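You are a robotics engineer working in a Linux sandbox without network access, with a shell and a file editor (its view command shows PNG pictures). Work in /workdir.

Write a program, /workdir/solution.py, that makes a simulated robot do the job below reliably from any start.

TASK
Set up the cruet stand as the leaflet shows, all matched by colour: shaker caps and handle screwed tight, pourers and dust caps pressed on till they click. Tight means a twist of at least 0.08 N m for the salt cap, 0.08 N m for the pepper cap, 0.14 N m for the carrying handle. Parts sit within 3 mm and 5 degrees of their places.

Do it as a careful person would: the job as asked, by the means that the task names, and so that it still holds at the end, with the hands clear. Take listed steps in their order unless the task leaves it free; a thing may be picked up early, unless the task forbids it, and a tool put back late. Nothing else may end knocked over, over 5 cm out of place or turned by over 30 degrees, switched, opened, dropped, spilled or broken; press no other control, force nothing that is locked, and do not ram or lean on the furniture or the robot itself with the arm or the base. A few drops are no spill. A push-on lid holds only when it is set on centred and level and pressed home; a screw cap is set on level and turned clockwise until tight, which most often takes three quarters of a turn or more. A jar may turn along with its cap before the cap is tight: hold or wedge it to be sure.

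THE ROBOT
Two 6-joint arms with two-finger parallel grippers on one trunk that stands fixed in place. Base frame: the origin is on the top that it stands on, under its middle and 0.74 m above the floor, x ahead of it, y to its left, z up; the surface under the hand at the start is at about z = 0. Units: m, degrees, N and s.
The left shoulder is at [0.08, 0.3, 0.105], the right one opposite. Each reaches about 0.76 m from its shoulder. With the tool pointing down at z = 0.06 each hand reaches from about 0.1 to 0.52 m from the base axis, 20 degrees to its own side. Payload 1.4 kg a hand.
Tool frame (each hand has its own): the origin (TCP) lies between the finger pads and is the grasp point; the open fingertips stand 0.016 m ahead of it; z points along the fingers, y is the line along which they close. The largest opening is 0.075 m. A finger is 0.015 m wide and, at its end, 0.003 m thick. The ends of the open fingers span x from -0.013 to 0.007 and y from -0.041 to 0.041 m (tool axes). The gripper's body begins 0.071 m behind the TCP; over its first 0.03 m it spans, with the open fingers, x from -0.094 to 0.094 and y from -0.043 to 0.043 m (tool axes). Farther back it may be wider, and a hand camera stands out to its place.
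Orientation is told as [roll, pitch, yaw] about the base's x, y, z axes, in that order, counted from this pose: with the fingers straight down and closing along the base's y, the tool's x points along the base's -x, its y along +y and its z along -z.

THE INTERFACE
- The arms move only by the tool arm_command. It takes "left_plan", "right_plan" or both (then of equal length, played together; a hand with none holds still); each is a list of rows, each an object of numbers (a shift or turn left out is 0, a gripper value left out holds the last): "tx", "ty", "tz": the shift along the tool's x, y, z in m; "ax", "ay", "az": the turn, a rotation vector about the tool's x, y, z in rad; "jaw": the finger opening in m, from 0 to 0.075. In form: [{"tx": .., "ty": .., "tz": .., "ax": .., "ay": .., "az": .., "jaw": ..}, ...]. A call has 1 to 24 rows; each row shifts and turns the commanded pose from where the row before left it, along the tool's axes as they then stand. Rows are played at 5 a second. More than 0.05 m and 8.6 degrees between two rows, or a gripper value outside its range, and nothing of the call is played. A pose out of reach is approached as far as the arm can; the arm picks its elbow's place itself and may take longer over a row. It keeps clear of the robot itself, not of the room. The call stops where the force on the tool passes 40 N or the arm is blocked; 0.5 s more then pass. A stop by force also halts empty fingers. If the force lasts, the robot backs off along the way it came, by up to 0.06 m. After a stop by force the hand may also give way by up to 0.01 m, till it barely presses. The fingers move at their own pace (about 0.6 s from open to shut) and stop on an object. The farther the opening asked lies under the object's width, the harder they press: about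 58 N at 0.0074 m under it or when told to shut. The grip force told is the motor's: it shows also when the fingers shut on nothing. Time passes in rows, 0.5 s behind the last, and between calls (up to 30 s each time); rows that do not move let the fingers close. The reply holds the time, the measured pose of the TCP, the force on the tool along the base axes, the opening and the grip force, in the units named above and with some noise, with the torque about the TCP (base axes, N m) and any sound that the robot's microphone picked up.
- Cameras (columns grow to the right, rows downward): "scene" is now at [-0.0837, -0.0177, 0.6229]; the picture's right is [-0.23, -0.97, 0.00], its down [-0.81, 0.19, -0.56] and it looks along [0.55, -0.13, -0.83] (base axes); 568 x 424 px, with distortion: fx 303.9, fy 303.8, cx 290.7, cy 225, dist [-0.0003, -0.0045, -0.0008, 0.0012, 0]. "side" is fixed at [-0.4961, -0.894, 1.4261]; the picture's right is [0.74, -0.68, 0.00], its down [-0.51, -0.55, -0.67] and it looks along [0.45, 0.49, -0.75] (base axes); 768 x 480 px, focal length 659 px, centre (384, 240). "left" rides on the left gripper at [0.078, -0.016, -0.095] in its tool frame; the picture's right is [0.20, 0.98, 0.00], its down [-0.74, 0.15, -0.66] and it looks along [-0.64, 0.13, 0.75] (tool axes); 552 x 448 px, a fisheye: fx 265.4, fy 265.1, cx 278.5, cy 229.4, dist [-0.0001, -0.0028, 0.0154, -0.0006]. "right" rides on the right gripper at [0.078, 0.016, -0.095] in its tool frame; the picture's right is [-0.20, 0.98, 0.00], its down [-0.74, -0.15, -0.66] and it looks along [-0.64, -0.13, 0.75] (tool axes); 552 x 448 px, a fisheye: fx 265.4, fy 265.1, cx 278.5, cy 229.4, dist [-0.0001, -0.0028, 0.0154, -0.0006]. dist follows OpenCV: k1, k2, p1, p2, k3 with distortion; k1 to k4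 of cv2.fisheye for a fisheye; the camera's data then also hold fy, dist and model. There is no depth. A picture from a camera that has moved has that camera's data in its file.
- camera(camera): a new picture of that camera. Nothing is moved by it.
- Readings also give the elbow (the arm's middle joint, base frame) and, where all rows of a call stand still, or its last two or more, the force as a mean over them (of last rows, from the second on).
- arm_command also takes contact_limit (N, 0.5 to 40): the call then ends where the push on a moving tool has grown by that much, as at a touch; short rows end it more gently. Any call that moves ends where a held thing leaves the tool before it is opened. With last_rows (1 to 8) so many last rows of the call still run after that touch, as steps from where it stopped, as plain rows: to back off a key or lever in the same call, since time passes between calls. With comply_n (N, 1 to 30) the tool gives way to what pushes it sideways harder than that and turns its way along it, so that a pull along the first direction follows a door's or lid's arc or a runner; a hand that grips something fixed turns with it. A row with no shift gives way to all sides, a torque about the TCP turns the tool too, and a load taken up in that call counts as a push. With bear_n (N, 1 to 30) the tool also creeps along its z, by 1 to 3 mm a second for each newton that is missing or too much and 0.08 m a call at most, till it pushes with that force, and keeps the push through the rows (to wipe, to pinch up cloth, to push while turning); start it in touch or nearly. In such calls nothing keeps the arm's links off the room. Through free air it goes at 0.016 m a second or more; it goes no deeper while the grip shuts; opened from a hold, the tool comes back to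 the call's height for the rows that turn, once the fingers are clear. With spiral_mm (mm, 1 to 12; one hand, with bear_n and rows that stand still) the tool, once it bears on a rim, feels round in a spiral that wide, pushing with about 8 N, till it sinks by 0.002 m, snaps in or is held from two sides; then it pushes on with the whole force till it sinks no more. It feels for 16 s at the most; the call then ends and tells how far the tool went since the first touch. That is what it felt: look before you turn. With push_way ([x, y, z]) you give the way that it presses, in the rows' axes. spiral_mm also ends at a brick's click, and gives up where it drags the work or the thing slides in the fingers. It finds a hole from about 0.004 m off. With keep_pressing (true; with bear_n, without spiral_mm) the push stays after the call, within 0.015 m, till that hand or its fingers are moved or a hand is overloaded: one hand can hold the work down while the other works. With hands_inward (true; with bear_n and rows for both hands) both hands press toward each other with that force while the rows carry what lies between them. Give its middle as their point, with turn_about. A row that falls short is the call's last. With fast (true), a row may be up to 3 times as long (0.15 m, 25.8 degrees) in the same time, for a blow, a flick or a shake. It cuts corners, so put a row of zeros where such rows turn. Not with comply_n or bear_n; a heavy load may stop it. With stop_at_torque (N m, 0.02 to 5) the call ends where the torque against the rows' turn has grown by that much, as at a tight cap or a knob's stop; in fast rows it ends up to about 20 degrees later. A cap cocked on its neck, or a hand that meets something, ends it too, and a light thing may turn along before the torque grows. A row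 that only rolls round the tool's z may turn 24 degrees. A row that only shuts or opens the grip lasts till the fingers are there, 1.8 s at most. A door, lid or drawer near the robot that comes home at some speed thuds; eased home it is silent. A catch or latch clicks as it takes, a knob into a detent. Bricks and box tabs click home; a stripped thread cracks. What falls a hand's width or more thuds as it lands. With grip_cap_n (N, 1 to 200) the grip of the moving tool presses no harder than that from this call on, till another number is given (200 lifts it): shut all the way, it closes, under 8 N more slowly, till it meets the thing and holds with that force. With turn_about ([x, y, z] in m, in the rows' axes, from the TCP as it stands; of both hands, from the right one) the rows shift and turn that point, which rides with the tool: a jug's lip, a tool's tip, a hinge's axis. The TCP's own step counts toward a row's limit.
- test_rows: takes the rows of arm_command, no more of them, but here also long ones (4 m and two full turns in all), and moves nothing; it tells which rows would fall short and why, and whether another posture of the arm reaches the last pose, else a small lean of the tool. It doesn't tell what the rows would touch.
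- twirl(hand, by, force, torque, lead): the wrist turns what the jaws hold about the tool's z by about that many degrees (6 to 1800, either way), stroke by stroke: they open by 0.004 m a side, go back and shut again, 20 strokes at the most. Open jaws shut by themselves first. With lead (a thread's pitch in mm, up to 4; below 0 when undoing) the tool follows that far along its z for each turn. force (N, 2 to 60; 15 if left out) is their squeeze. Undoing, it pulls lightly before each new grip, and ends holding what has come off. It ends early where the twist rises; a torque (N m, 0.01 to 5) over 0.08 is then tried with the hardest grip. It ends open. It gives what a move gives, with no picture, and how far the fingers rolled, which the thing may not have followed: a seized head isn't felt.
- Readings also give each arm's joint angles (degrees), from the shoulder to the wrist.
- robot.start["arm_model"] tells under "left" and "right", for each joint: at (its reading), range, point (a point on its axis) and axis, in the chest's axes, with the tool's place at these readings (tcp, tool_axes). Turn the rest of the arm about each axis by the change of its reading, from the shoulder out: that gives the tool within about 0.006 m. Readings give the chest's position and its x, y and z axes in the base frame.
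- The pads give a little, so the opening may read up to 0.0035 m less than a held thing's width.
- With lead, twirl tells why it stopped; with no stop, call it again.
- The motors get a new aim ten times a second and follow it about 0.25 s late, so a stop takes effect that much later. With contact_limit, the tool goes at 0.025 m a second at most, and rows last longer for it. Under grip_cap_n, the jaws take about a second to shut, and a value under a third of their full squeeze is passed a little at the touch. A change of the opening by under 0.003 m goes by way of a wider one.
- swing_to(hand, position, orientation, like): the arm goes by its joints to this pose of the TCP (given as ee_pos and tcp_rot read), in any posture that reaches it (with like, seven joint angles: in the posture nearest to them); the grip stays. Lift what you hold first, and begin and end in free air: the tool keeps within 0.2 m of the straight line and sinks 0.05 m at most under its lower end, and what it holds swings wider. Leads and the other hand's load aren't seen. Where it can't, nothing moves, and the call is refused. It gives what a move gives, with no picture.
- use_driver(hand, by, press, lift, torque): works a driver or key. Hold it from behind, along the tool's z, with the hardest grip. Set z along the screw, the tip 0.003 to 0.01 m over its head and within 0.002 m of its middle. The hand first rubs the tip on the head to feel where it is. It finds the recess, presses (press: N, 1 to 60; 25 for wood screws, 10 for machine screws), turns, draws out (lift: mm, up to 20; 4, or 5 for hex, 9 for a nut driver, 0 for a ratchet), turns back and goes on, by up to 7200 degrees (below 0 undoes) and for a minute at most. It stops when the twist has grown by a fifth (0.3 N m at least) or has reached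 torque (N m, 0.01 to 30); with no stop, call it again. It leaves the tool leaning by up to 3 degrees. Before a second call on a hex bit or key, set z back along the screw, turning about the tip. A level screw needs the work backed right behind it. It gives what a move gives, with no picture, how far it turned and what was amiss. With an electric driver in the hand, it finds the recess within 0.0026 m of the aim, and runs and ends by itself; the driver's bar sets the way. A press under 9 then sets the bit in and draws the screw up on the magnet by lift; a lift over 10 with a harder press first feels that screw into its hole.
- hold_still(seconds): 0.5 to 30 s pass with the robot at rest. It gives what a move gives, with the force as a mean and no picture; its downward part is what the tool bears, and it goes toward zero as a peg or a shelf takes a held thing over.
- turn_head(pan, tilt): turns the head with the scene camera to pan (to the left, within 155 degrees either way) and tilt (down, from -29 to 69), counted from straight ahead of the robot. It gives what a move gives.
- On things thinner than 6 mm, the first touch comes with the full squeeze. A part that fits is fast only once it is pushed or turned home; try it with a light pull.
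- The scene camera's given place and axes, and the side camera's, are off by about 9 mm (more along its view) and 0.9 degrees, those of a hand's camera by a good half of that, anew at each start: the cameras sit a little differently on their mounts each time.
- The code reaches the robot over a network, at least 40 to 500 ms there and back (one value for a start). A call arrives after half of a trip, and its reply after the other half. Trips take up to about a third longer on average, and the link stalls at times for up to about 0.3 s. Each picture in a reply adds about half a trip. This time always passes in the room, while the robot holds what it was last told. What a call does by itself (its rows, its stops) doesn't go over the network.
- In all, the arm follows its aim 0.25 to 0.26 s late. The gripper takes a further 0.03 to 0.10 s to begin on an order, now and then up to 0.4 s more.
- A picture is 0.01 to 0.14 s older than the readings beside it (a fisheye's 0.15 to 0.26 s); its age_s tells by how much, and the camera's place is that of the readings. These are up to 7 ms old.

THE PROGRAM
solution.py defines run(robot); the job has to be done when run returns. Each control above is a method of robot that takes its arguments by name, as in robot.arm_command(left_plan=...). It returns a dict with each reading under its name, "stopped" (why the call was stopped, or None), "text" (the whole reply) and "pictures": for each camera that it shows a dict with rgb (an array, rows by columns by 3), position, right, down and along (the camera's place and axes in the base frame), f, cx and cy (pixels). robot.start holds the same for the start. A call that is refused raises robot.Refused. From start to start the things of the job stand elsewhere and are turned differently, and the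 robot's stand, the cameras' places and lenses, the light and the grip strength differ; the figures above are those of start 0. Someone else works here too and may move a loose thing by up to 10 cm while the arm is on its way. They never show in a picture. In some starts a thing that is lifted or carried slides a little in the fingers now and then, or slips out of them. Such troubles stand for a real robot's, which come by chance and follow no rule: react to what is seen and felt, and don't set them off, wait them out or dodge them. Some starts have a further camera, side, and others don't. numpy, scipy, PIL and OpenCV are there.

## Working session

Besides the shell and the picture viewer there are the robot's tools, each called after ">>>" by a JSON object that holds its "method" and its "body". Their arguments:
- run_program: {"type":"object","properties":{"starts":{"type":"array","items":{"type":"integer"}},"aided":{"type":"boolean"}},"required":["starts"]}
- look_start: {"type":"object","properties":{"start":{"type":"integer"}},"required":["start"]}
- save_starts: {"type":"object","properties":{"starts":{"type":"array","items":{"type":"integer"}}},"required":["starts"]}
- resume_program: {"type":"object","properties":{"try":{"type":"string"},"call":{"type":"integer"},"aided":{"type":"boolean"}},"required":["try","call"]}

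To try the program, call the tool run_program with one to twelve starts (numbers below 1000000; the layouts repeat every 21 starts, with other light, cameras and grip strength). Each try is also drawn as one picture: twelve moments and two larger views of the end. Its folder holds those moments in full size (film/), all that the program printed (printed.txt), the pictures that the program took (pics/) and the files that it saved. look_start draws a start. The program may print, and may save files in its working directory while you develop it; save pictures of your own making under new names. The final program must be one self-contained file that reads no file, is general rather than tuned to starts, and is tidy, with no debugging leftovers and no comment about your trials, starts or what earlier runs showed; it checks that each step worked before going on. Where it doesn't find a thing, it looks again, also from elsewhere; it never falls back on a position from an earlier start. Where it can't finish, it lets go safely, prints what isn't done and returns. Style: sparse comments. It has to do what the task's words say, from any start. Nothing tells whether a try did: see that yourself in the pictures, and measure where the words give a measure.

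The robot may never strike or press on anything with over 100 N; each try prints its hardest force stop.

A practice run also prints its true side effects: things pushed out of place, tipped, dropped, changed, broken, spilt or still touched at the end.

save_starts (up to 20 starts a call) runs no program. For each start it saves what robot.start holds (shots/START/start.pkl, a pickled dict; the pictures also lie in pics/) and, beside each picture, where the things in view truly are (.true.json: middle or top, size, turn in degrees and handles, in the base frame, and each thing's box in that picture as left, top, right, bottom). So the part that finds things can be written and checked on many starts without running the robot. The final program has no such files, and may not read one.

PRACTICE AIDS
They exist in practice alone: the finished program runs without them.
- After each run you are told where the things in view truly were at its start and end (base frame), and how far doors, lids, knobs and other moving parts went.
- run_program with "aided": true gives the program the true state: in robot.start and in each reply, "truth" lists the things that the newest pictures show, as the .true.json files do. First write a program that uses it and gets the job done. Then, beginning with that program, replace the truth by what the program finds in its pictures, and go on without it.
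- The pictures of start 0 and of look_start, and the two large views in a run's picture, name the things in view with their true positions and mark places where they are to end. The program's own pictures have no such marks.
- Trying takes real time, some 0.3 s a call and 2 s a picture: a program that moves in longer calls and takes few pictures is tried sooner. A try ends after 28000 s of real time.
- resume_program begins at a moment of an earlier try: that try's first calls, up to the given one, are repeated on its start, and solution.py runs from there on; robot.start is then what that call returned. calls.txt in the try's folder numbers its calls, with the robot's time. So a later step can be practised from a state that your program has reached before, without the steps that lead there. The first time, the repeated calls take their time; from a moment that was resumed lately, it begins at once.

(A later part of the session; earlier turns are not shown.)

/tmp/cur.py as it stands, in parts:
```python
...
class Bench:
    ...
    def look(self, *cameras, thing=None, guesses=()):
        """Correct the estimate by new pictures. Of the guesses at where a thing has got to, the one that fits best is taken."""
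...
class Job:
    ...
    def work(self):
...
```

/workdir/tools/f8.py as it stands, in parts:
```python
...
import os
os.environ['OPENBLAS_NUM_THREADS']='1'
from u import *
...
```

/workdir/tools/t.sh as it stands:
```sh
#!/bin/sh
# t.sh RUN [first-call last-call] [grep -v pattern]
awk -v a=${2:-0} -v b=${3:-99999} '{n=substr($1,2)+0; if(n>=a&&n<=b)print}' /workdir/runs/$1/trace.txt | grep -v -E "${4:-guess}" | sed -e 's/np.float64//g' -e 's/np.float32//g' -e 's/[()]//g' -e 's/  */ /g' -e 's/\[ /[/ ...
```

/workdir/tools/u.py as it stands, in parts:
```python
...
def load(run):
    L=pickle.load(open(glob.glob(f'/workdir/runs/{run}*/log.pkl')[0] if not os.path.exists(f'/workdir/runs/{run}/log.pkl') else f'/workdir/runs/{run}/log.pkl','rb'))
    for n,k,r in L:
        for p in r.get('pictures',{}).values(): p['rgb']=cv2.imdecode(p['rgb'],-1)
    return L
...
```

```bash
cd /workdir; awk '/== carrying handle/{f=1} f' runs/020_start99/trace.txt | grep -v "guess\|  try\|handle \[0" | cut -c1-200 | head -150
```

```text
[762 1281s] == carrying handle 
[762 1281s] pick right 80 100.0 
[767 1292s]    POOR VIEW 0 0.00 
[767 1292s]       sees carrying handle [(np.float64(0.4), np.float64(0.35), np.float64(0.32))] 
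[770 1298s]       sees carrying handle [(np.float64(0.55), np.float64(0.66), np.float64(0.95))] 
[772 1303s]       sees carrying handle [(np.float64(0.52), np.float64(0.66), np.float64(0.81))] 
[772 1303s] reach miss [ 1.9 -0.6 -0.2] 
[773 1305s] width 7.1 7.8 
[775 1307s]       sees carrying handle [(np.float64(0.61), np.float64(0.68), np.float64(0.41))] 
[775 1307s]    hold changed [-1.  -0.7  0.9] 1.2 
[778 1316s]       sees carrying handle [(np.float64(0.72), np.float64(0.75), np.float64(0.33))] 
[778 1316s]    hold changed [22.   0.3  7.7] 3.3 
[780 1316s]       sees base [(np.float64(0.77), np.float64(0.81), np.float64(0.53))] 
[785 1328s]       sees carrying handle [(np.float64(0.59), np.float64(0.72), np.float64(0.33)), (np.float64(0.36), np.float64(0.41), np.float64(0.9))] 
[785 1328s]    hold changed [ 2.6  0.1 -0.7] 0.9 
[794 1343s]       sees carrying handle [(np.float64(0.6), np.float64(0.71), np.float64(0.33)), (np.float64(0.39), np.float64(0.4), np.float64(0.9))] 
[794 1343s]    hold changed [ 0.1 -0.1  0.3] 0.5 
[794 1343s] entry miss [ 0.9 -0.3] tilt 0.5 yaw 0.2 h 8.2 | est [-0.7 -0.9 20.2] t1.6 y-7.3 true [-3. -1. 52.] t1 y78
[803 1359s]       sees carrying handle [(np.float64(0.62), np.float64(0.73), np.float64(0.34)), (np.float64(0.38), np.float64(0.39), np.float64(0.91))] 
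[803 1359s]    hold changed [-0.9  0.1 -0.5] 0.3 
[803 1359s] entry miss [ 0.6 -1.1] tilt 0.2 yaw -0.1 h 11.0 | est [-0.8 -1.7 23. ] t1.7 y-7.6 true [-2. -2. 54.] t1 y77
[813 1376s]       sees carrying handle [(np.float64(0.65), np.float64(0.74), np.float64(0.33)), (np.float64(0.37), np.float64(0.38), np.float64(0.91))] 
[813 1376s]    hold changed [ 0.6 -0.1  0.7] 0.4 
[813 1376s] entry miss [ 0.3 -0.2] tilt 0.1 yaw 0.5 h 10.7 | est [-0.8 -1.1 22.7] t1.6 y-7.0 true [-3. -2. 54.] t1 y78
[814 1380s] in 8 | est [ 0.8 -0.   4.3] t1.1 y-7.1 true [ 0.  0. 37.] t1 y78
[817 1382s]       sees carrying handle [(np.float64(0.63), np.float64(0.75), np.float64(0.33)), (np.float64(0.34), np.float64(0.37), np.float64(0.84))] 
[817 1382s]    hold changed [ 0.4 -0.  -0.2] 0.4 
[817 1382s] down | est [-3.8 -4.4 -7.5] t2.6 y-7.9 true [-3. -4. 25.] t3 y77
[824 1396s]       sees carrying handle [(np.float64(0.66), np.float64(0.72), np.float64(0.34)), (np.float64(0.34), np.float64(0.37), np.float64(0.91))] 
[824 1396s]    hold changed [ 0.3 -0.   0.3] 0.4 
[824 1396s] entry miss [-0.4  0.1] tilt 0.1 yaw 0.3 h 7.4 | est [-0.9 -0.3 19.4] t1.0 y-7.2 true [-2. -1. 52.] t1 y78
[825 1400s] in 8 | est [-0.   0.8  5.5] t1.1 y-7.1 true [ 0.  1. 39.] t1 y78
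[828 1402s]       sees carrying handle [(np.float64(0.62), np.float64(0.75), np.float64(0.33)), (np.float64(0.37), np.float64(0.4), np.float64(0.83))] 
[828 1402s]    hold changed [ 0.3  0.  -0.2] 0.1 
[828 1402s] down | est [-6.2 -3.4 -9.4] t2.9 y-7.3 true [-5. -2. 23.] t3 y78
[838 1420s]       sees carrying handle [(np.float64(0.61), np.float64(0.72), np.float64(0.37)), (np.float64(0.35), np.float64(0.37), np.float64(0.92))] 
[838 1420s]    hold changed [1.2 0.3 0.1] 0.6 
[838 1420s] entry miss [0.7 1.1] tilt 0.6 yaw 0.6 h 7.3 | est [-1.7  0.6 19.3] t1.7 y-6.9 true [-3.  0. 53.] t1 y78
[846 1434s]       sees carrying handle [(np.float64(0.59), np.float64(0.7), np.float64(0.36)), (np.float64(0.35), np.float64(0.36), np.float64(0.89))] 
[846 1434s]    hold changed [ 1.4 -0.  -0.3] 0.3 
[846 1434s] entry miss [ 0.8 -1.6] tilt 0.1 yaw -0.8 h 10.5 | est [-1.  -2.3 22.5] t1.7 y-8.3 true [-2. -3. 58.] t1 y76
[856 1451s]       sees carrying handle [(np.float64(0.64), np.float64(0.74), np.float64(0.32)), (np.float64(0.3), np.float64(0.33), np.float64(0.91))] 
[856 1451s]    hold changed [ 1.4 -0.3  1.6] 1.2 
[856 1451s] entry miss [-3.  -0.3] tilt 1.2 yaw 0.8 h 6.7 | est [-2.5  0.4 18.7] t0.2 y-6.7 true [-4.  0. 55.] t0 y78
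[861 1459s]       sees carrying handle [(np.float64(0.63), np.float64(0.72), np.float64(0.33)), (np.float64(0.31), np.float64(0.36), np.float64(0.91))] 
[861 1459s]    hold changed [ 0.7  0.1 -0.2] 0.1 
[861 1459s] entry miss [0.2 0.9] tilt 0.3 yaw 0.2 h 9.4 | est [-1.4 -0.1 21.3] t1.5 y-7.3 true [-4. -1. 59.] t2 y78
[862 1464s] in 8 | est [-0.8  1.8  4.6] t1.0 y-7.2 true [-1.  1. 42.] t0 y78
[865 1466s]       sees carrying handle [(np.float64(0.62), np.float64(0.75), np.float64(0.33)), (np.float64(0.34), np.float64(0.36), np.float64(0.82))] 
[865 1466s]    hold changed [ 0.1  0.  -0.3] 0.7 
[865 1466s] down | est [-5.9 -2.5 -8.3] t2.0 y-7.4 true [-5. -2. 29.] t2 y78
[872 1481s]       sees carrying handle [(np.float64(0.51), np.float64(0.65), np.float64(0.36)), (np.float64(0.42), np.float64(0.45), np.float64(0.69))] 
[872 1481s]    hold changed [-1.8  0.3 -1.7] 0.6 
[881 1497s]       sees carrying handle [(np.float64(0.56), np.float64(0.67), np.float64(0.36)), (np.float64(0.37), np.float64(0.41), np.float64(0.81))] 
[881 1497s]    hold changed [-0.3  0.1 -0.1] 0.4 
[881 1497s] entry miss [-0.9 -0.7] tilt 0.3 yaw 0.7 h 8.5 | est [-2.2 -2.8 20.5] t1.5 y-6.8 true [-2. -3. 56.] t0 y79
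[886 1504s]       sees carrying handle [(np.float64(0.53), np.float64(0.66), np.float64(0.36)), (np.float64(0.41), np.float64(0.44), np.float64(0.78))] 
[886 1504s]    hold changed [0.6 0.  0.3] 0.2 
[886 1504s] entry miss [ 0.7 -0.5] tilt 0.4 yaw 0.0 h 9.3 | est [-0.7 -2.2 21.3] t1.5 y-7.5 true [-1. -2. 57.] t1 y78
[887 1509s] in 8 | est [ 1.  -1.5  4.9] t1.0 y-7.6 true [ 2.  0. 41.] t2 y78
[890 1511s]       sees carrying handle [(np.float64(0.58), np.float64(0.74), np.float64(0.36)), (np.float64(0.41), np.float64(0.49), np.float64(0.79))] 
[890 1511s]    hold changed [-0.2 -0.1  0.1] 0.5 
[890 1511s] down | est [-4.2 -4.1 -6.9] t2.3 y-7.7 true [-2. -3. 29.] t4 y78
[898 1525s]       sees carrying handle [(np.float64(0.51), np.float64(0.65), np.float64(0.36)), (np.float64(0.42), np.float64(0.47), np.float64(0.78))] 
[898 1525s]    hold changed [ 0.4  0.1 -0.1] 0.4 
[898 1525s] entry miss [-0.6 -0.6] tilt 0.4 yaw 0.0 h 9.2 | est [-1.  -0.4 21.2] t0.9 y-7.5 true [-1.  0. 57.] t0 y78
[899 1530s] in 8 | est [0.6 0.5 3.6] t1.6 y-7.7 true [ 2.  2. 40.] t3 y78
[902 1532s]       sees carrying handle [(np.float64(0.57), np.float64(0.74), np.float64(0.37)), (np.float64(0.45), np.float64(0.49), np.float64(0.81))] 
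[902 1532s]    hold changed [ 0.  -0.1  0.3] 0.2 
[902 1532s] down | est [ -5.8  -3.1 -11.6] t3.7 y-7.5 true [-3. -1. 24.] t5 y78
[913 1551s]       sees carrying handle [(np.float64(0.52), np.float64(0.65), np.float64(0.36)), (np.float64(0.41), np.float64(0.47), np.float64(0.77))] 
[913 1551s]    hold changed [ 0.7  0.1 -0.3] 0.3 
[913 1551s] entry miss [-0.6  0.5] tilt 0.2 yaw 0.7 h 9.0 | est [-1.2 -0.6 20.9] t1.5 y-6.8 true [-1.  0. 57.] t0 y79
[914 1556s] in 8 | est [0.3 0.4 5.6] t0.7 y-6.8 true [ 2.  1. 43.] t2 y79
[917 1558s]       sees carrying handle [(np.float64(0.57), np.float64(0.76), np.float64(0.36)), (np.float64(0.45), np.float64(0.47), np.float64(0.82))] 
[917 1558s]    hold changed [-0.3 -0.1  0.3] 0.4 
[917 1558s] down | est [-2.5 -4.1 -4.7] t2.4 y-7.9 true [-1. -3. 32.] t3 y79
[923 1572s]       sees carrying handle [(np.float64(0.59), np.float64(0.7), np.float64(0.35)), (np.float64(0.35), np.float64(0.37), np.float64(0.91))] 
[923 1572s]    hold changed [-2.2 -0.1  0.5] 0.3 
[932 1588s]       sees carrying handle [(np.float64(0.58), np.float64(0.68), np.float64(0.36)), (np.float64(0.31), np.float64(0.34), np.float64(0.92))] 
[932 1588s]    hold changed [-0.  -0.   0.2] 0.6 
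[932 1588s] entry miss [-3.   0.8] tilt 1.0 yaw 1.0 h 8.8 | est [-2.1  0.1 20.8] t0.3 y-6.5 true [-3.  0. 55.] t0 y80
[939 1598s]       sees carrying handle [(np.float64(0.55), np.float64(0.69), np.float64(0.35)), (np.float64(0.36), np.float64(0.38), np.float64(0.91))] 
[939 1598s]    hold changed [ 0.3 -0.  -0.3] 0.5 
[939 1598s] entry miss [ 1.1 -0.7] tilt 0.8 yaw -0.0 h 7.6 | est [-0.6 -2.7 19.5] t1.9 y-7.5 true [-2. -3. 54.] t1 y79
[944 1606s]       sees carrying handle [(np.float64(0.53), np.float64(0.65), np.float64(0.36)), (np.float64(0.4), np.float64(0.41), np.float64(0.93))] 
[944 1606s]    hold changed [-1.1 -0.  -0.2] 0.1 
[944 1606s] entry miss [ 1.  -1.4] tilt 0.1 yaw 0.0 h 12.9 | est [ 0.2 -3.  24.9] t1.7 y-7.5 true [-1. -4. 58.] t1 y79
[948 1613s]       sees carrying handle [(np.float64(0.57), np.float64(0.69), np.float64(0.32)), (np.float64(0.35), np.float64(0.38), np.float64(0.92))] 
[948 1613s]    hold changed [-0.  -0.   0.2] 0.1 
[948 1613s] entry miss [ 0.8 -1.2] tilt 0.4 yaw -0.1 h 10.5 | est [-0.3 -2.2 22.5] t1.7 y-7.6 true [-1. -2. 56.] t1 y79
[949 1618s] in 8 | est [ 1.6 -0.9  4.1] t1.1 y-7.6 true [ 2. -1. 38.] t2 y79
[952 1620s]       sees carrying handle [(np.float64(0.63), np.float64(0.78), np.float64(0.32)), (np.float64(0.34), np.float64(0.37), np.float64(0.84))] 
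[952 1620s]    hold changed [ 0.6 -0.   0.3] 0.8 
[952 1620s] down | est [ -4.4  -4.5 -10.9] t3.8 y-7.8 true [-3. -3. 23.] t4 y79
[956 1627s]       sees carrying handle [(np.float64(0.59), np.float64(0.7), np.float64(0.32)), (np.float64(0.35), np.float64(0.37), np.float64(0.92))] 
[956 1627s]    hold changed [ 1.2 -0.   0.3] 0.2 
[956 1627s] entry miss [1.9 0.7] tilt 0.5 yaw 0.1 h 9.4 | est [ 0.5  0.2 21.3] t1.9 y-7.4 true [-1. -1. 56.] t2 y79
[962 1635s]       sees carrying handle [(np.float64(0.71), np.float64(0.75), np.float64(0.33)), (np.float64(0.29), np.float64(0.33), np.float64(0.98))] 
[962 1635s]    hold changed [ 2.9 -1.1  7.8] 3.6 
[962 1635s] entry miss [1.3 1.1] tilt 3.0 yaw 0.7 h 5.0 | est [ 5.9  3.7 16.8] t2.3 y-6.7 true [-2.  0. 56.] t1 y80
[971 1651s]       sees carrying handle [(np.float64(0.68), np.float64(0.75), np.float64(0.33)), (np.float64(0.23), np.float64(0.3), np.float64(0.99))] 
[971 1651s]    hold changed [ 1.1 -0.2  1.4] 0.4 
[971 1651s] entry miss [0.2 0.2] tilt 0.3 yaw 0.3 h 6.2 | est [ 0.4  0.6 18.2] t0.6 y-7.2 true [-11.  -5.  58.] t4 y79
[972 1655s] in 8 | est [1.1 1.9 4.6] t1.4 y-7.1 true [-8. -3. 45.] t2 y79
[975 1658s]       sees carrying handle [(np.float64(0.69), np.float64(0.78), np.float64(0.33)), (np.float64(0.32), np.float64(0.33), np.float64(0.89))] 
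[975 1658s]    hold changed [ 0.8  0.  -0.2] 0.2 
[975 1658s] down | est [ -5.8  -3.  -14. ] t3.7 y-7.3 true [-14.  -6.  27.] t0 y79
[982 1670s]       sees carrying handle [(np.float64(0.6), np.float64(0.71), np.float64(0.34)), (np.float64(0.24), np.float64(0.3), np.float64(1.0))] 
[982 1670s]    hold changed [ 1.2 -0.3  2.3] 1.4 
[982 1670s] entry miss [0.2 0.5] tilt 1.3 yaw 0.5 h 10.5 | est [ 2.6  0.3 22.4] t0.2 y-7.0 true [-11.  -6.  64.] t6 y79
[983 1674s] in 8 | est [4.1 2.1 3.9] t2.4 y-7.0 true [-8. -4. 46.] t3 y79
[986 1677s]       sees carrying handle [(np.float64(0.71), np.float64(0.79), np.float64(0.33)), (np.float64(0.32), np.float64(0.31), np.float64(0.85))] 
[986 1677s]    hold changed [ 0.1  0.3 -2.1] 0.6 
[986 1677s] down | est [ -5.3  -6.9 -18.1] t3.8 y-7.8 true [-14. -10.  24.] t1 y79
[987 1682s] TROUBLE the carrying handle does not go in 
[990 1684s]       sees carrying handle [(np.float64(0.58), np.float64(0.66), np.float64(0.34)), (np.float64(0.58), np.float64(0.58), np.float64(0.6))] 
[990 1684s]    hold changed [ 0.6  1.7 -9.2] 3.8 
[1001 1712s] base 0.89 
[1001 1712s] examined oct*1 vct*1 ssr*1 psr*1 opr*0 vpr*2 scp*1 pcp*1 odcp*1 vdcp*1 che:472 cpu189
[1001 1712s] visit carrying handle [  10.5 -100.2    3.2] 
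[1002 1714s]    no viewpoint right 1 
[1005 1722s] examined oct*1 vct*1 ssr*1 psr*1 opr*0 vpr*2 scp*1 pcp*1 odcp*1 vdcp*1 che:-- cpu190
[1008 1730s] examined oct*1 vct*1 ssr*1 psr*1 opr*0 vpr*2 scp*1 pcp*1 odcp*1 vdcp*1 che:-- cpu191
[1012 1738s] examined oct*1 vct*1 ssr*1 psr*1 opr*0 vpr*2 scp*1 pcp*1 odcp*1 vdcp*1 che:-- cpu192
[1015 1746s] examined oct*1 vct*1 ssr*1 psr*1 opr*0 vpr*2 scp*1 pcp*1 odcp*1 vdcp*1 che:-- cpu193
[1018 1755s] examined oct*1 vct*1 ssr*1 psr*1 opr*0 vpr*2 scp*1 pcp*1 odcp*1 vdcp*1 che:-- cpu194
[1021 1764s] examined oct*1 vct*1 ssr*1 psr*1 opr*0 vpr*2 scp*1 pcp*1 odcp*1 vdcp*1 che:-- cpu195
[1024 1773s] examined oct*1 vct*1 ssr*1 psr*1 opr*0 vpr*2 scp*1 pcp*1 odcp*1 vdcp*1 che:-- cpu196
[1027 1782s] examined oct*1 vct*1 ssr*1 psr*1 opr*0 vpr*2 scp*1 pcp*1 odcp*1 vdcp*1 che:-- cpu197
[1030 1787s] examined oct*1 vct*1 ssr*1 psr*1 opr*0 vpr*2 scp*1 pcp*1 odcp*1 vdcp*1 che:-- cpu198
[1031 1790s]    no viewpoint right 1 
[1033 1794s] examined oct*1 vct*1 ssr*1 psr*1 opr*0 vpr*2 scp*1 pcp*1 odcp*1 vdcp*1 che:-- cpu200
[1036 1802s] examined oct*1 vct*1 ssr*1 psr*1 opr*0 vpr*2 scp*1 pcp*1 odcp*1 vdcp*1 che:-- cpu201
[1037 1806s]    no viewpoint right 1 
[1037 1806s]    no viewpoint right 1.2 
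[1037 1806s]    no viewpoint right 1.5 
[1037 1806s]    no viewpoint left 1 
[1040 1812s] examined oct*1 vct*1 ssr*1 psr*1 opr*0 vpr*2 scp*1 pcp*1 odcp*1 vdcp*1 che:-- cpu202
[1040 1812s]    no viewpoint left 1 
[1040 1812s]    no viewpoint left 1.2 
[1040 1812s]    no viewpoint left 1.5 
[1044 1824s] examined oct*1 vct*1 ssr*1 psr*1 opr*0 vpr*2 scp*1 pcp*1 odcp*1 vdcp*1 che:-- cpu203
[1045 1827s] == carrying handle 
[1045 1827s] TROUBLE the carrying handle or its seat has not been found 
[1048 1832s] base 0.89 
[1048 1832s] examined oct*1 vct*1 ssr*1 psr*1 opr*0 vpr*2 scp*1 pcp*1 odcp*1 vdcp*1 che:472 cpu204
[1048 1832s] visit carrying handle [ 10.9 -99.5   3. ] 
[1048 1832s]    no viewpoint right 1 
[1051 1841s] examined oct*1 vct*1 ssr*1 psr*1 opr*0 vpr*2 scp*1 pcp*1 odcp*1 vdcp*1 che:-- cpu205
```

```bash
cd /workdir/tools; cat ov.py; python3 ov.py 020_start99 3 560 770 772 775 778 784 785
```

```text
"""ov.py RUN cols size idx[:name[:half]] ... -> overlays"""
from u import *
L=load(sys.argv[1]); cols,size=int(sys.argv[2]),int(sys.argv[3]); ims=[]
for a in sys.argv[4:]:
    a=a.split(':'); i=int(a[0])
    while L[i][0]!='camera': i-=1
    n,k,r=L[i]; im=bright(r['pictures'][k['camera']]['rgb']); ov=r.get('overlay',[])
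    c,h=np.array(im.shape[1::-1])/2,im.shape[1]/2
    if len(a)>1:
        m=[o for o in ov if a[1].replace('_',' ') in o[0]]
        if m: uv=m[0][1]; c=(uv.min(0)+uv.max(0))/2; h=float(a[2]) if len(a)>2 else max(np.ptp(uv,axis=0).max()*.7,30)
    s=size/2/h; M=np.array([[s,0,(.5-c[0]+h)*s-.5],[0,s,(.5-c[1]+h)*s-.5]]); im=cv2.warpAffine(im,M,(size,size),flags=cv2.INTER_CUBIC)
    for o in ov: dots(im,o[1]@M[:,:2].T+M[:,2],(0,255,255) if o[2]>.3 else (255,0,255),1,.8)
    if k['camera']!='scene': im=im[::-1,::-1].copy()
    cv2.putText(im,f"{i} {k['camera']}",(3,14),0,.5,(0,255,255),1); ims.append(im)
    print(i,' '.join(f"{o[0][:9]}:{o[2]:.2f}/{o[3]:.2f}" for o in ov))
tile(ims,cols)
770 carrying :0.55/0.66
772 carrying :0.52/0.66
775 carrying :0.61/0.68
778 salt cap:0.84/0.84 oil cruet:0.63/0.81 vinegar c:0.67/0.99 oil poure:0.47/1.00 vinegar p:0.54/0.99 oil dust :0.30/1.00 vinegar d:0.63/0.95 carrying :0.72/0.75
784 oil cruet:0.56/0.83 vinegar c:0.65/0.86 oil poure:0.46/0.99 vinegar p:0.57/0.98 oil dust :0.35/1.00 vinegar d:0.67/0.99 carrying :0.59/0.72
785 board:0.62/0.00 base:0.53/0.33 salt shak:0.69/0.38 pepper sh:0.60/0.79 salt cap:0.65/0.74 pepper ca:0.60/0.90 oil cruet:0.72/0.60 vinegar c:0.58/0.94 oil poure:0.62/1.00 vinegar p:0.50/0.97 oil dust :0.67/1.00 vinegar d:0.76/0.99 carrying :0.36/0.41
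```

View /workdir/out/m.png

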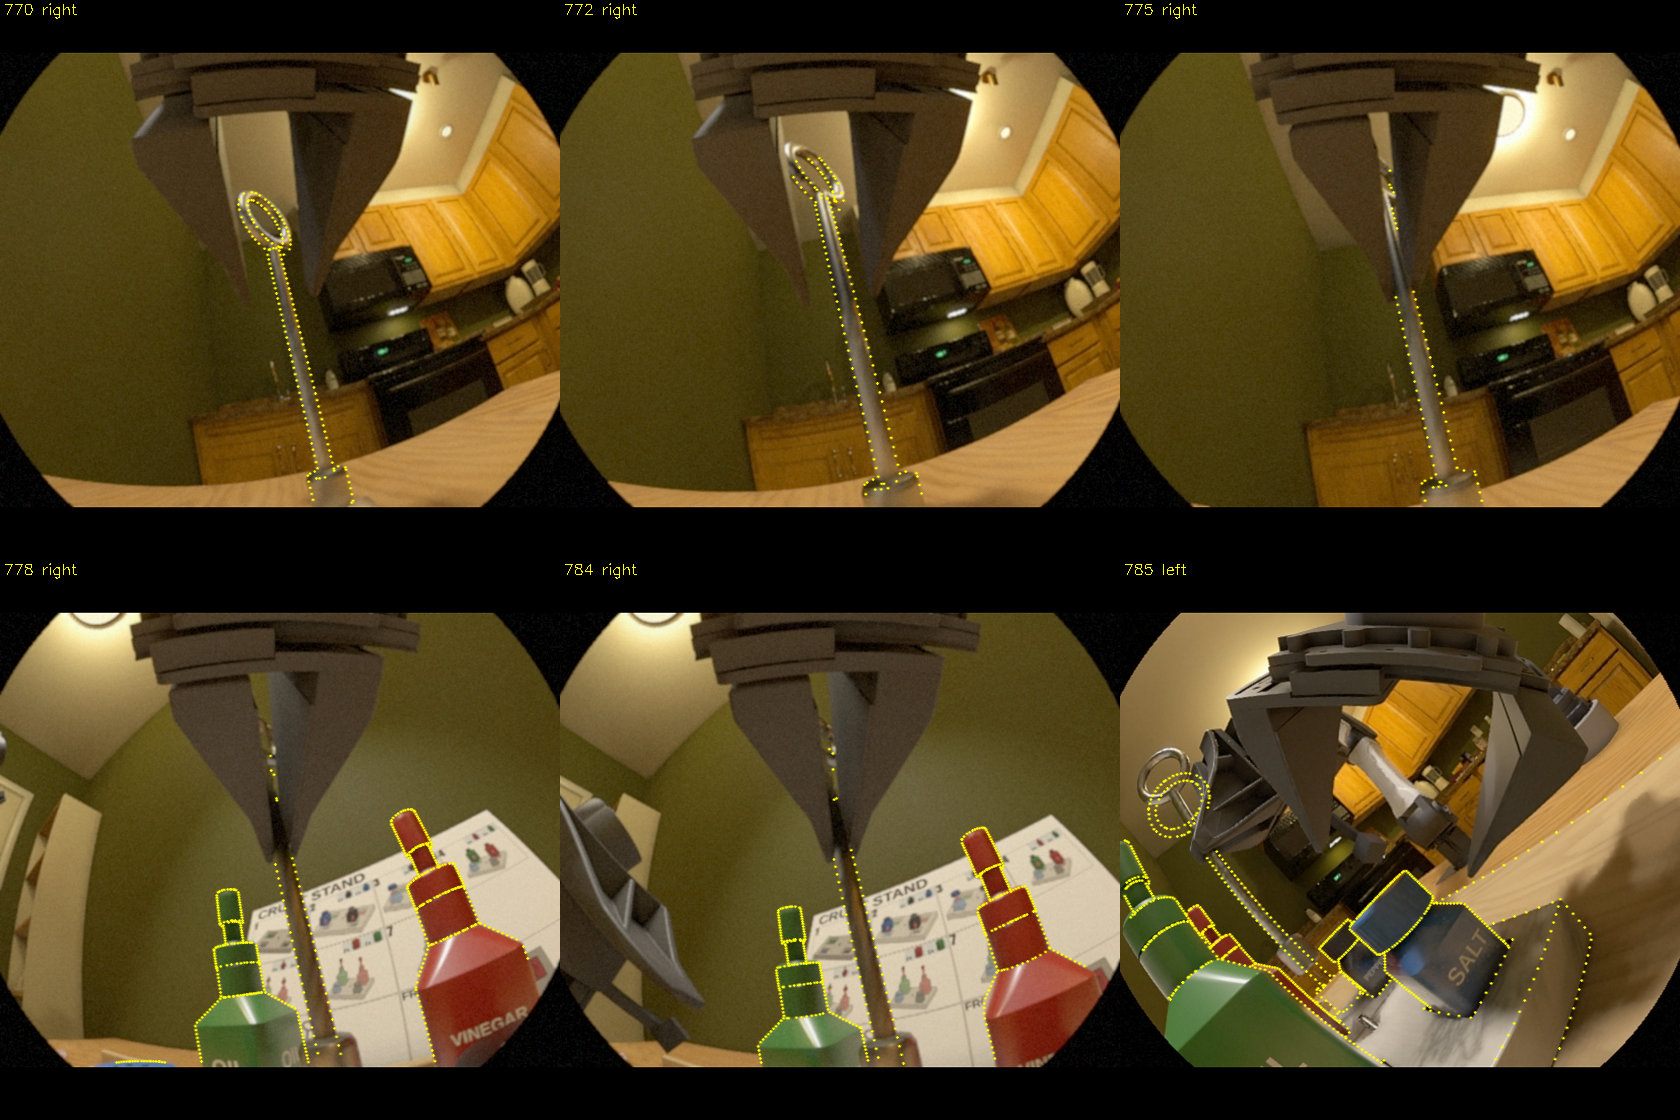

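```bash
cd /workdir/tools; ls -t | head -50 | tr '\n' ' '; grep -l events *.py; for f in $(grep -l events *.py); do echo "--- $f"; cat $f; done | head -120
```

```text
f7.py f10.py f9.py f8.py p2.py slides.py f7.sh f1.py dd.py calls.py p1.py f1.sh f6.py f4.py f4.sh f5.py f2.py e f3.py e2.py aa2.py dr.py mv.py aa.py prof1.py ed.py g6.py g1.py w1.py g5.py g3.py g4.py g2.py fake.py col.py drift.py jq.py replay.py t.sh lay.py shape.py tr.sh r0.py ov.py u.py sheet.py c8.py c7.py e1.py d1.py replay.py
--- replay.py
"""replays the belief part of a logged try; cb(job, index, views, sightings, truth) after each look"""
from u import *
SRC=[n for n in 'geo vision parts belief arm bench find things plan job dev x5'.split() if os.path.exists(f'/workdir/src/{n}.py')]
use(*SRC)
time.sleep=lambda s:None
def replay(L,cb,upto=10**9):
    class Rp:
        start=L[0][2]; i=0
        def camera(s,camera): s.i+=1; assert L[s.i][1]['camera']==camera; return L[s.i][2]
    r=Rp(); job=Job(r); b=job.bench; M=b.belief.members; truth={}
    def un(x):
        k,v=x
        if k=='member': return M[v]
        if k=='list': return [un(y) for y in v]
        if k=='grip': g=Grip(0,0,0,0); vars(g).update(v); return g
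        return v
    done=-1
    while r.i<min(len(L),upto):
        if done<r.i:
            done=r.i
            for t in L[r.i][2].get('truth',[]): truth[t['name']]=t
            for cls,name,me,a,k in L[r.i][2].get('events',[]):
                a=un(a); k={n:un(v) for n,v in k.items()}
                if cls=='Body':
                    if r.i==0: continue
                    getattr(un(me),name)(*a,**k)
                elif cls=='Job':
                    a[0].grip=un(me) if me else a[1].grips[9] if name=='attach' else a[0].grip
                    getattr(job,name)(*a,**k)
                elif name=='views_from':
                    for arm,v in zip(a,b.views_from(*a)):
                        if r.i<3: v.shapes=[]; b.belief.align([v],arm.fingers,[])
                else:
                    S=b.look(*a,**k)
                    for t in L[r.i][2].get('truth',[]): truth[t['name']]=t
                    cb(job,r.i,b.views[-len(a):],S,truth)
            if done<r.i: continue
        r.i+=1
        if r.i>=len(L): break
        n,k,rep=L[r.i]
        if n=='turn_head': b.head.local=None
        if 'left_ee_pos' in rep: [a.take(rep) for a in b.arms]
    return job
```

```bash
cd /workdir; for s in 88 89 92 93 95 97 98 99 100 101; do echo "== $s"; grep -E "TROUBLE|TEXT [a-z]|POOR" runs/020_start$s/trace.txt | grep -v "not been found" | cut -c1-130 | awk '{k=$3 $4 $5 $6; if(k!=p)print; p=k}' | head -14; done
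```

```text
== 88
[725 1339s]    POOR VIEW 0 0.00 
[730 1352s]    POOR VIEW 0 0.40 
== 89
[727 1243s]    TEXT stopped in row 7 (left hand): the force on the tool passed its limit at 40 N (the readings are from after the 
== 92
[709 1360s]    POOR VIEW 0 0.40 
[715 1376s]    POOR VIEW 0 0.41 
== 93
[511 946s] TROUBLE the vinegar cruet has not stayed on its seat 
[735 1326s]    POOR VIEW 0 0.00 
== 95
== 97
[535 990s]    POOR VIEW 0 0.42 
[736 1310s]    POOR VIEW 0 0.36 
== 98
[38 99s] TROUBLE the salt shaker is not seen where it should be 
[674 1176s] TROUBLE the left hand cannot reach there 
[679 1190s]    TEXT stopped in row 11 (left hand): the arm was blocked (hand on something outside); the commanded pose is now the 
[701 1245s] TROUBLE the oil dust cap cannot be grasped where it lies 
== 99
[652 1113s] TROUBLE the oil dust cap is not seen where it should be 
[767 1292s]    POOR VIEW 0 0.00 
[987 1682s] TROUBLE the carrying handle does not go in 
== 100
[582 1180s]    POOR VIEW 0 0.41 
[740 1488s]    POOR VIEW 0 0.00 
== 101
[272 542s] TROUBLE the fingers do not come to rest round the pepper cap 
[564 1123s]    POOR VIEW 0 0.41 
[566 1126s]    POOR VIEW 0 0.39 
[568 1129s]    POOR VIEW 0 0.41 
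```

```bash
cd /workdir/tools; cat > snap.py <<'E'
"""snap.py SRCDIR RUN: deterministic replay of a try with its own sources; saves the state before each look to /tmp/snap/RUN.pkl"""
import os; os.environ['OPENBLAS_NUM_THREADS']='1'
from u import *
src=''.join(open(f'/workdir/{sys.argv[1]}/{n}.py').read() for n in 'geo vision parts belief arm bench things plan find job dev'.split())
open('/tmp/old.py','w').write(src); exec(compile(src,'/tmp/old.py','exec')); time.sleep=lambda s:None; cv2.setNumThreads(1)
os.makedirs('/tmp/snap',exist_ok=True)
for run in sys.argv[2:]:
    L=pickle.load(open(f'/workdir/runs/{run}/log.pkl','rb')); out=[]
    def un(r): return dict(r,pictures={c:dict(p,rgb=cv2.imdecode(p['rgb'],-1)) for c,p in r['pictures'].items()}) if 'pictures' in r else r
    class Rp:
        class Refused(Exception): pass
        start=un(L[0][2]); i=0; truth={t['name']:t for t in start.get('truth',[])}
        def __getattr__(s,name):
            def f(**k):
                s.i+=1; n,k0,r=L[s.i]
                assert n==name and k==k0,(s.i,n,name)
                if 'refused' in r: raise s.Refused(r['refused'])
                for t in r.get('truth',[]): s.truth[t['name']]=t
                return un(r)
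            return f
    r=Rp(); job=Job(r); b=job.bench; M=b.belief.members; look=Bench.look
    ix=lambda m:None if m is None else M.index(m)
    def spy(*cameras,thing=None,guesses=(),**k):
        fr=sys._getframe(1); who=[]
        while fr and len(who)<4: who.append(fr.f_code.co_name); fr=fr.f_back
        e=dict(i=r.i,who=who,cov=b.belief.cov.copy(),cams=[ix(c) for c in cameras],thing=ix(thing),guesses=[(T,s,ix(c)) for T,s,c in guesses],
               bodies={j:(m.local,ix(m.carrier)) for j,m in enumerate(M) if isinstance(m,Body)},arms=[(a.q,a.errors,a.width,ix(a.load),a.grip and dict(vars(a.grip))) for a in b.arms])
        S=look(b,*cameras,thing=thing,guesses=guesses,**k); e['truth']=dict(r.truth); out.append(e); return S
    b.look=spy
    try: job.work()
    except Exception as e: print(run,'ended',r.i,len(L),repr(e)[:200])
    pickle.dump(out,open(f'/tmp/snap/{run}.pkl','wb')); print(run,len(out),r.i,len(L),flush=True)
E
(python3 snap.py old/src_020 020_start{99,93,88,92,100} > /tmp/a.txt 2>&1 &); (python3 snap.py old/src_020 020_start{98,101,89,95,97} > /tmp/b.txt 2>&1 &)
./t.sh 020_start89 715 735; ./t.sh 020_start93 490 530 "guess|try|handle .0"
```

```text
[716 1220s] sees carrying handle [0.53, 0.62, 0.41, 0.46, 0.52, 0.82] 
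[716 1220s] hold changed [-0.3 0 0.4] 0.6 
[716 1220s] entry miss [2.3 0.9] tilt 0.3 yaw 0.9 h 10.1 | est [0.9 1.7 22.1] t1.5 y105.9 true [4 0 24] t1 y6
[725 1236s] sees carrying handle [0.53, 0.61, 0.41, 0.52, 0.62, 0.72] 
[725 1236s] hold changed [-0.8 -0.1 -0.8] 0.1 
[725 1236s] entry miss [-0.9 0.5] tilt 0.4 yaw 0.3 h 9.1 | est [-2 0.6 21.1] t1.1 y105.3 true [1 -2 22] t2 y5
[726 1241s] in 8 | est [-1.8 -0.6 8.4] t0.5 y105.1 true [2 -3 11] t3 y5
[727 1243s] TEXT stopped in row 7 left hand: the force on the tool passed its limit at 40 N the readings are from after the 
[729 1243s] sees carrying handle [0.57, 0.62, 0.4, 0.53, 0.57, 0.93] 
[729 1243s] hold changed [-1.9 0.7 1.9] 0.6 
[729 1243s] down | est [0.1 0.2 4] t0.3 y105.5 true [0 0 4] t0 y3
[731 1249s] turn 30 lag 0.8 M 0.1 w 7.1 | est [0 -0 4.5] t0.0 y105.5 true [0 0 4] t0 y-26
[732 1250s] turn 35 lag 0.7 M 0.1 w 7.1 | est [0 -0 4.5] t0.0 y105.5 true [0 0 4] t0 y-32
[490 912s] sees vinegar cruet [0.54, 0.82, 0.79, 0.61, 0.9, 0.46] 
[490 912s] hold changed [-0.5 -0.2 0.3] 0.9 
[496 922s] sees vinegar cruet [0.55, 0.72, 0.76, 0.69, 0.67, 0.41] 
[496 922s] hold changed [0.3 -0 0] 0.5 
[502 931s] sees vinegar cruet [0.57, 0.74, 0.75, 0.5, 0.77, 0.43] 
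[502 931s] hold changed [-0.1 -0 -0] 0.1 
[503 936s] in 8 | est [-0.1 -0 16.4] t0.2 y-0.1 true [0 1 16] t1 y0
[506 939s] sees vinegar cruet [0.57, 0.64, 0.57, 0.72, 0.74, 0.2] 
[506 939s] hold changed [1.2 0.6 -0.3] 1.7 
[506 939s] down | est [-1.3 -0.4 1] t1.6 y-0.6 true [0 0 1] t1 y0
[511 946s] sees vinegar cruet [0.58, 0.42, 0.81, 0.69, 0.75, 0.26] 
[511 946s] released | est [-1.7 0.7 -0] t2.3 y-0.8 true [-1 1 0] t0 y0
[511 946s] TROUBLE the vinegar cruet has not stayed on its seat 
[517 961s] base 0.85 
[517 961s] examined oct*1 vct:2 ssr*1 psr*1 opr*1 vpr*2 scp*1 pcp*1 odcp*2 vdcp*3 che*3 cpu97
[517 961s] visit vinegar cruet [449.5 -52.3 81] 
[520 968s] examined oct*1 vct*2 ssr*1 psr*1 opr*2 vpr*2 scp*1 pcp*1 odcp*2 vdcp*3 che*2 cpu98
[521 971s] == vinegar cruet 
[521 971s] DONE | est [0.3 1.7 -0.9] t0.4 y0.2 true [-1 1 0] t0 y0
[521 971s] == oil pourer 
[521 971s] pick left 30 21.0 
[525 977s] sees oil pourer [0.42, 0.84, 1.0, 0.58, 0.68, 1.0] 
[528 982s] sees oil pourer [0.42, 0.82, 1.0] 
[530 985s] sees oil pourer [0.48, 0.79, 1.0] 
[530 985s] reach miss [3.5 -0.4 3.8] 
```

```bash
cd /workdir/tools; ./t.sh 020_start101 250 345 "guess|try|handle .0|sees"; ./t.sh 020_start99 635 680 "guess|try|handle .0";  ./t.sh 020_start98 30 48 "guess|try|handle .0"
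```

```text
[252 510s] stroke done True | est [-0.2 -0.1 0.6] t0.2 y-134.1 true [0 0 -0] t0 y-58
[252 510s] DONE | est [-0.2 -0.1 0.6] t0.2 y-134.1 true [0 0 -0] t0 y-58
[252 510s] == pepper cap 
[252 510s] pick left 20 8.0 
[262 525s] reach miss [2.2 -1 10] 
[264 528s] reach miss [2.3 -0.9 9.7] 
[266 531s] reach miss [2.4 -0.8 9.4] 
[268 535s] reach miss [2.4 -0.8 9.3] 
[270 538s] reach miss [2.5 -1.1 9.2] 
[272 542s] reach miss [2.5 -1.1 8.5] 
[272 542s] TROUBLE the fingers do not come to rest round the pepper cap 
[279 556s] base 0.90 
[279 556s] examined oct*1 vct*3 ssr*1 psr*1 opr*1 vpr*3 scp*1 pcp:2 odcp*1 vdcp*3 che*4 cpu53
[279 556s] visit pepper cap [165.1 -95.5 7.8] 
[281 563s] examined oct*1 vct*3 ssr*1 psr*1 opr*1 vpr*3 scp*1 pcp*2 odcp*1 vdcp*4 che*4 cpu55
[282 566s] == pepper cap 
[282 566s] pick left 20 6.0 
[294 588s] reach miss [0.1 -3.6 12.5] 
[297 592s] reach miss [0.2 -3.7 12.1] 
[299 596s] reach miss [-0.1 -3.7 11.8] 
[301 599s] reach miss [0.2 -3.8 11.1] 
[303 603s] reach miss [0.2 -3.8 10.5] 
[305 606s] reach miss [0.4 -3.9 10.2] 
[305 606s] TROUBLE the fingers do not come to rest round the pepper cap 
[312 621s] base 0.90 
[312 621s] examined oct*1 vct*3 ssr*1 psr*1 opr*1 vpr*3 scp*1 pcp:2 odcp*1 vdcp*3 che*3 cpu58
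[312 621s] visit pepper cap [165.2 -95.4 7.8] 
[314 629s] examined oct*1 vct*4 ssr*1 psr*1 opr*1 vpr*4 scp*1 pcp:-- odcp*1 vdcp*3 che*4 cpu59
[316 636s] examined oct*1 vct*4 ssr*1 psr*1 opr*1 vpr*4 scp*1 pcp:303/t90 odcp*1 vdcp*3 che*4 cpu60
[316 636s] visit pepper cap [67.8 -379.6 17.2] 
[318 642s] examined oct*1 vct*4 ssr*1 psr*1 opr*1 vpr*4 scp*1 pcp:279/t92 odcp*1 vdcp:4 che*4 cpu62
[318 642s] visit vinegar dust cap [300.4 -181.7 21.9] 
[320 649s] examined oct*1 vct*2 ssr*1 psr*1 opr*1 vpr*2 scp*1 pcp*3 odcp*2 vdcp:69 che*3 cpu65
[320 649s] visit vinegar dust cap [300.9 -185.2 22.1] 
[323 661s] examined oct*1 vct*3 ssr*1 psr*1 opr*1 vpr*3 scp*1 pcp*3 odcp*2 vdcp:1 che*3 cpu67
[323 661s] visit vinegar dust cap [344.2 -133.1 21.8] 
[326 670s] examined oct*1 vct*2 ssr*1 psr*1 opr*1 vpr*2 scp*1 pcp*4 odcp*2 vdcp*2 che*4 cpu68
[327 673s] == pepper cap 
[327 673s] pick left 30 8.0 
[337 692s] reach miss [-0 2.3 1.6] 
[338 695s] width 34.4 35.0 
[340 697s] hold changed [-2.1 0.2 2] 0.5 
[343 705s] hold changed [0.1 0.1 -0.2] 0.4 
[635 1090s] in 8 | est [0.9 1.8 10.2] t0.6 y37.7 true [1 0 11] t2 y-176
[638 1093s] sees vinegar pourer [0.54, 0.86, 0.7, 0.59, 0.97, 0.28] 
[638 1093s] hold changed [-0.1 -0 0.2] 0.1 
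[638 1093s] down | est [1.2 0.6 0.6] t0.3 y38.1 true [1 0 1] t1 y-176
[639 1096s] TEXT snap 
[639 1096s] push 5 [6.3 1.5 10.5] | est [1.8 1.3 -0.4] t0.4 y38.0 true [1 0 0] t1 y-176
[645 1101s] sees vinegar pourer [0.57, 0.94, 0.88, 0.51, 0.99, 0.81] 
[645 1101s] released | est [0.6 -0.2 -0.5] t0.5 y39.6 true [0 0 0] t0 y-176
[645 1101s] DONE | est [0.6 -0.2 -0.5] t0.5 y39.6 true [0 0 0] t0 y-176
[645 1101s] == oil dust cap 
[645 1101s] pick left 40 11.0 
[649 1109s] sees oil dust cap [0.69, 1.0, 1.0, 0.73, 1.0, 1.0] 
[652 1113s] sees oil dust cap [0.03, 0.0, 1.0] 
[652 1113s] TROUBLE the oil dust cap is not seen where it should be 
[659 1123s] base 0.88 
[659 1123s] examined oct*0 vct*1 ssr*1 psr*0 opr*0 vpr*1 scp*1 pcp*1 odcp:3 vdcp*3 che*9 cpu108
[659 1123s] visit oil dust cap [400.6 295.7 19.1] 
[662 1130s] examined oct*0 vct*1 ssr*1 psr*0 opr*0 vpr*1 scp*1 pcp*1 odcp*2 vdcp*3 che*8 cpu109
[663 1132s] == oil dust cap 
[663 1132s] pick left 40 8.0 
[667 1135s] sees oil dust cap [0.65, 1.0, 1.0, 0.65, 1.0, 1.0] 
[670 1139s] sees oil dust cap [0.84, 1.0, 1.0] 
[672 1142s] sees oil dust cap [0.74, 0.85, 0.82] 
[672 1142s] reach miss [-1.1 -0 0.1] 
[673 1145s] width 14.3 15.0 
[675 1147s] sees oil dust cap [0.86, 0.93, 0.41] 
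[675 1147s] hold changed [0.5 0.2 0.1] 0.3 
[677 1152s] sees oil dust cap [0.89, 0.68, 0.41] 
[677 1152s] hold changed [-0.1 0 0] 0.1 
[679 1152s] sees oil pourer [0.67, 0.92, 0.86, 0.67, 0.85, 0.85] 
[30 86s] examined oct*1 vct*2 ssr*2 psr*1 opr*2 vpr*2 scp*2 pcp*1 odcp*2 vdcp*2 che*7 cpu28
[31 88s] == salt shaker 
[31 88s] pick left 10 34.0 
[35 95s] sees salt shaker [0.6, 0.68, 1.0, 0.56, 0.83, 1.0] 
[38 99s] sees salt shaker [0.07, 0.21, 1.0] 
[38 99s] TROUBLE the salt shaker is not seen where it should be 
[45 110s] base 0.91 
[45 110s] examined oct*1 vct*1 ssr:1 psr*1 opr*1 vpr*2 scp*1 pcp*1 odcp*1 vdcp*2 che*5 cpu30
[45 110s] visit salt shaker [283.2 193.2 46.1] 
```

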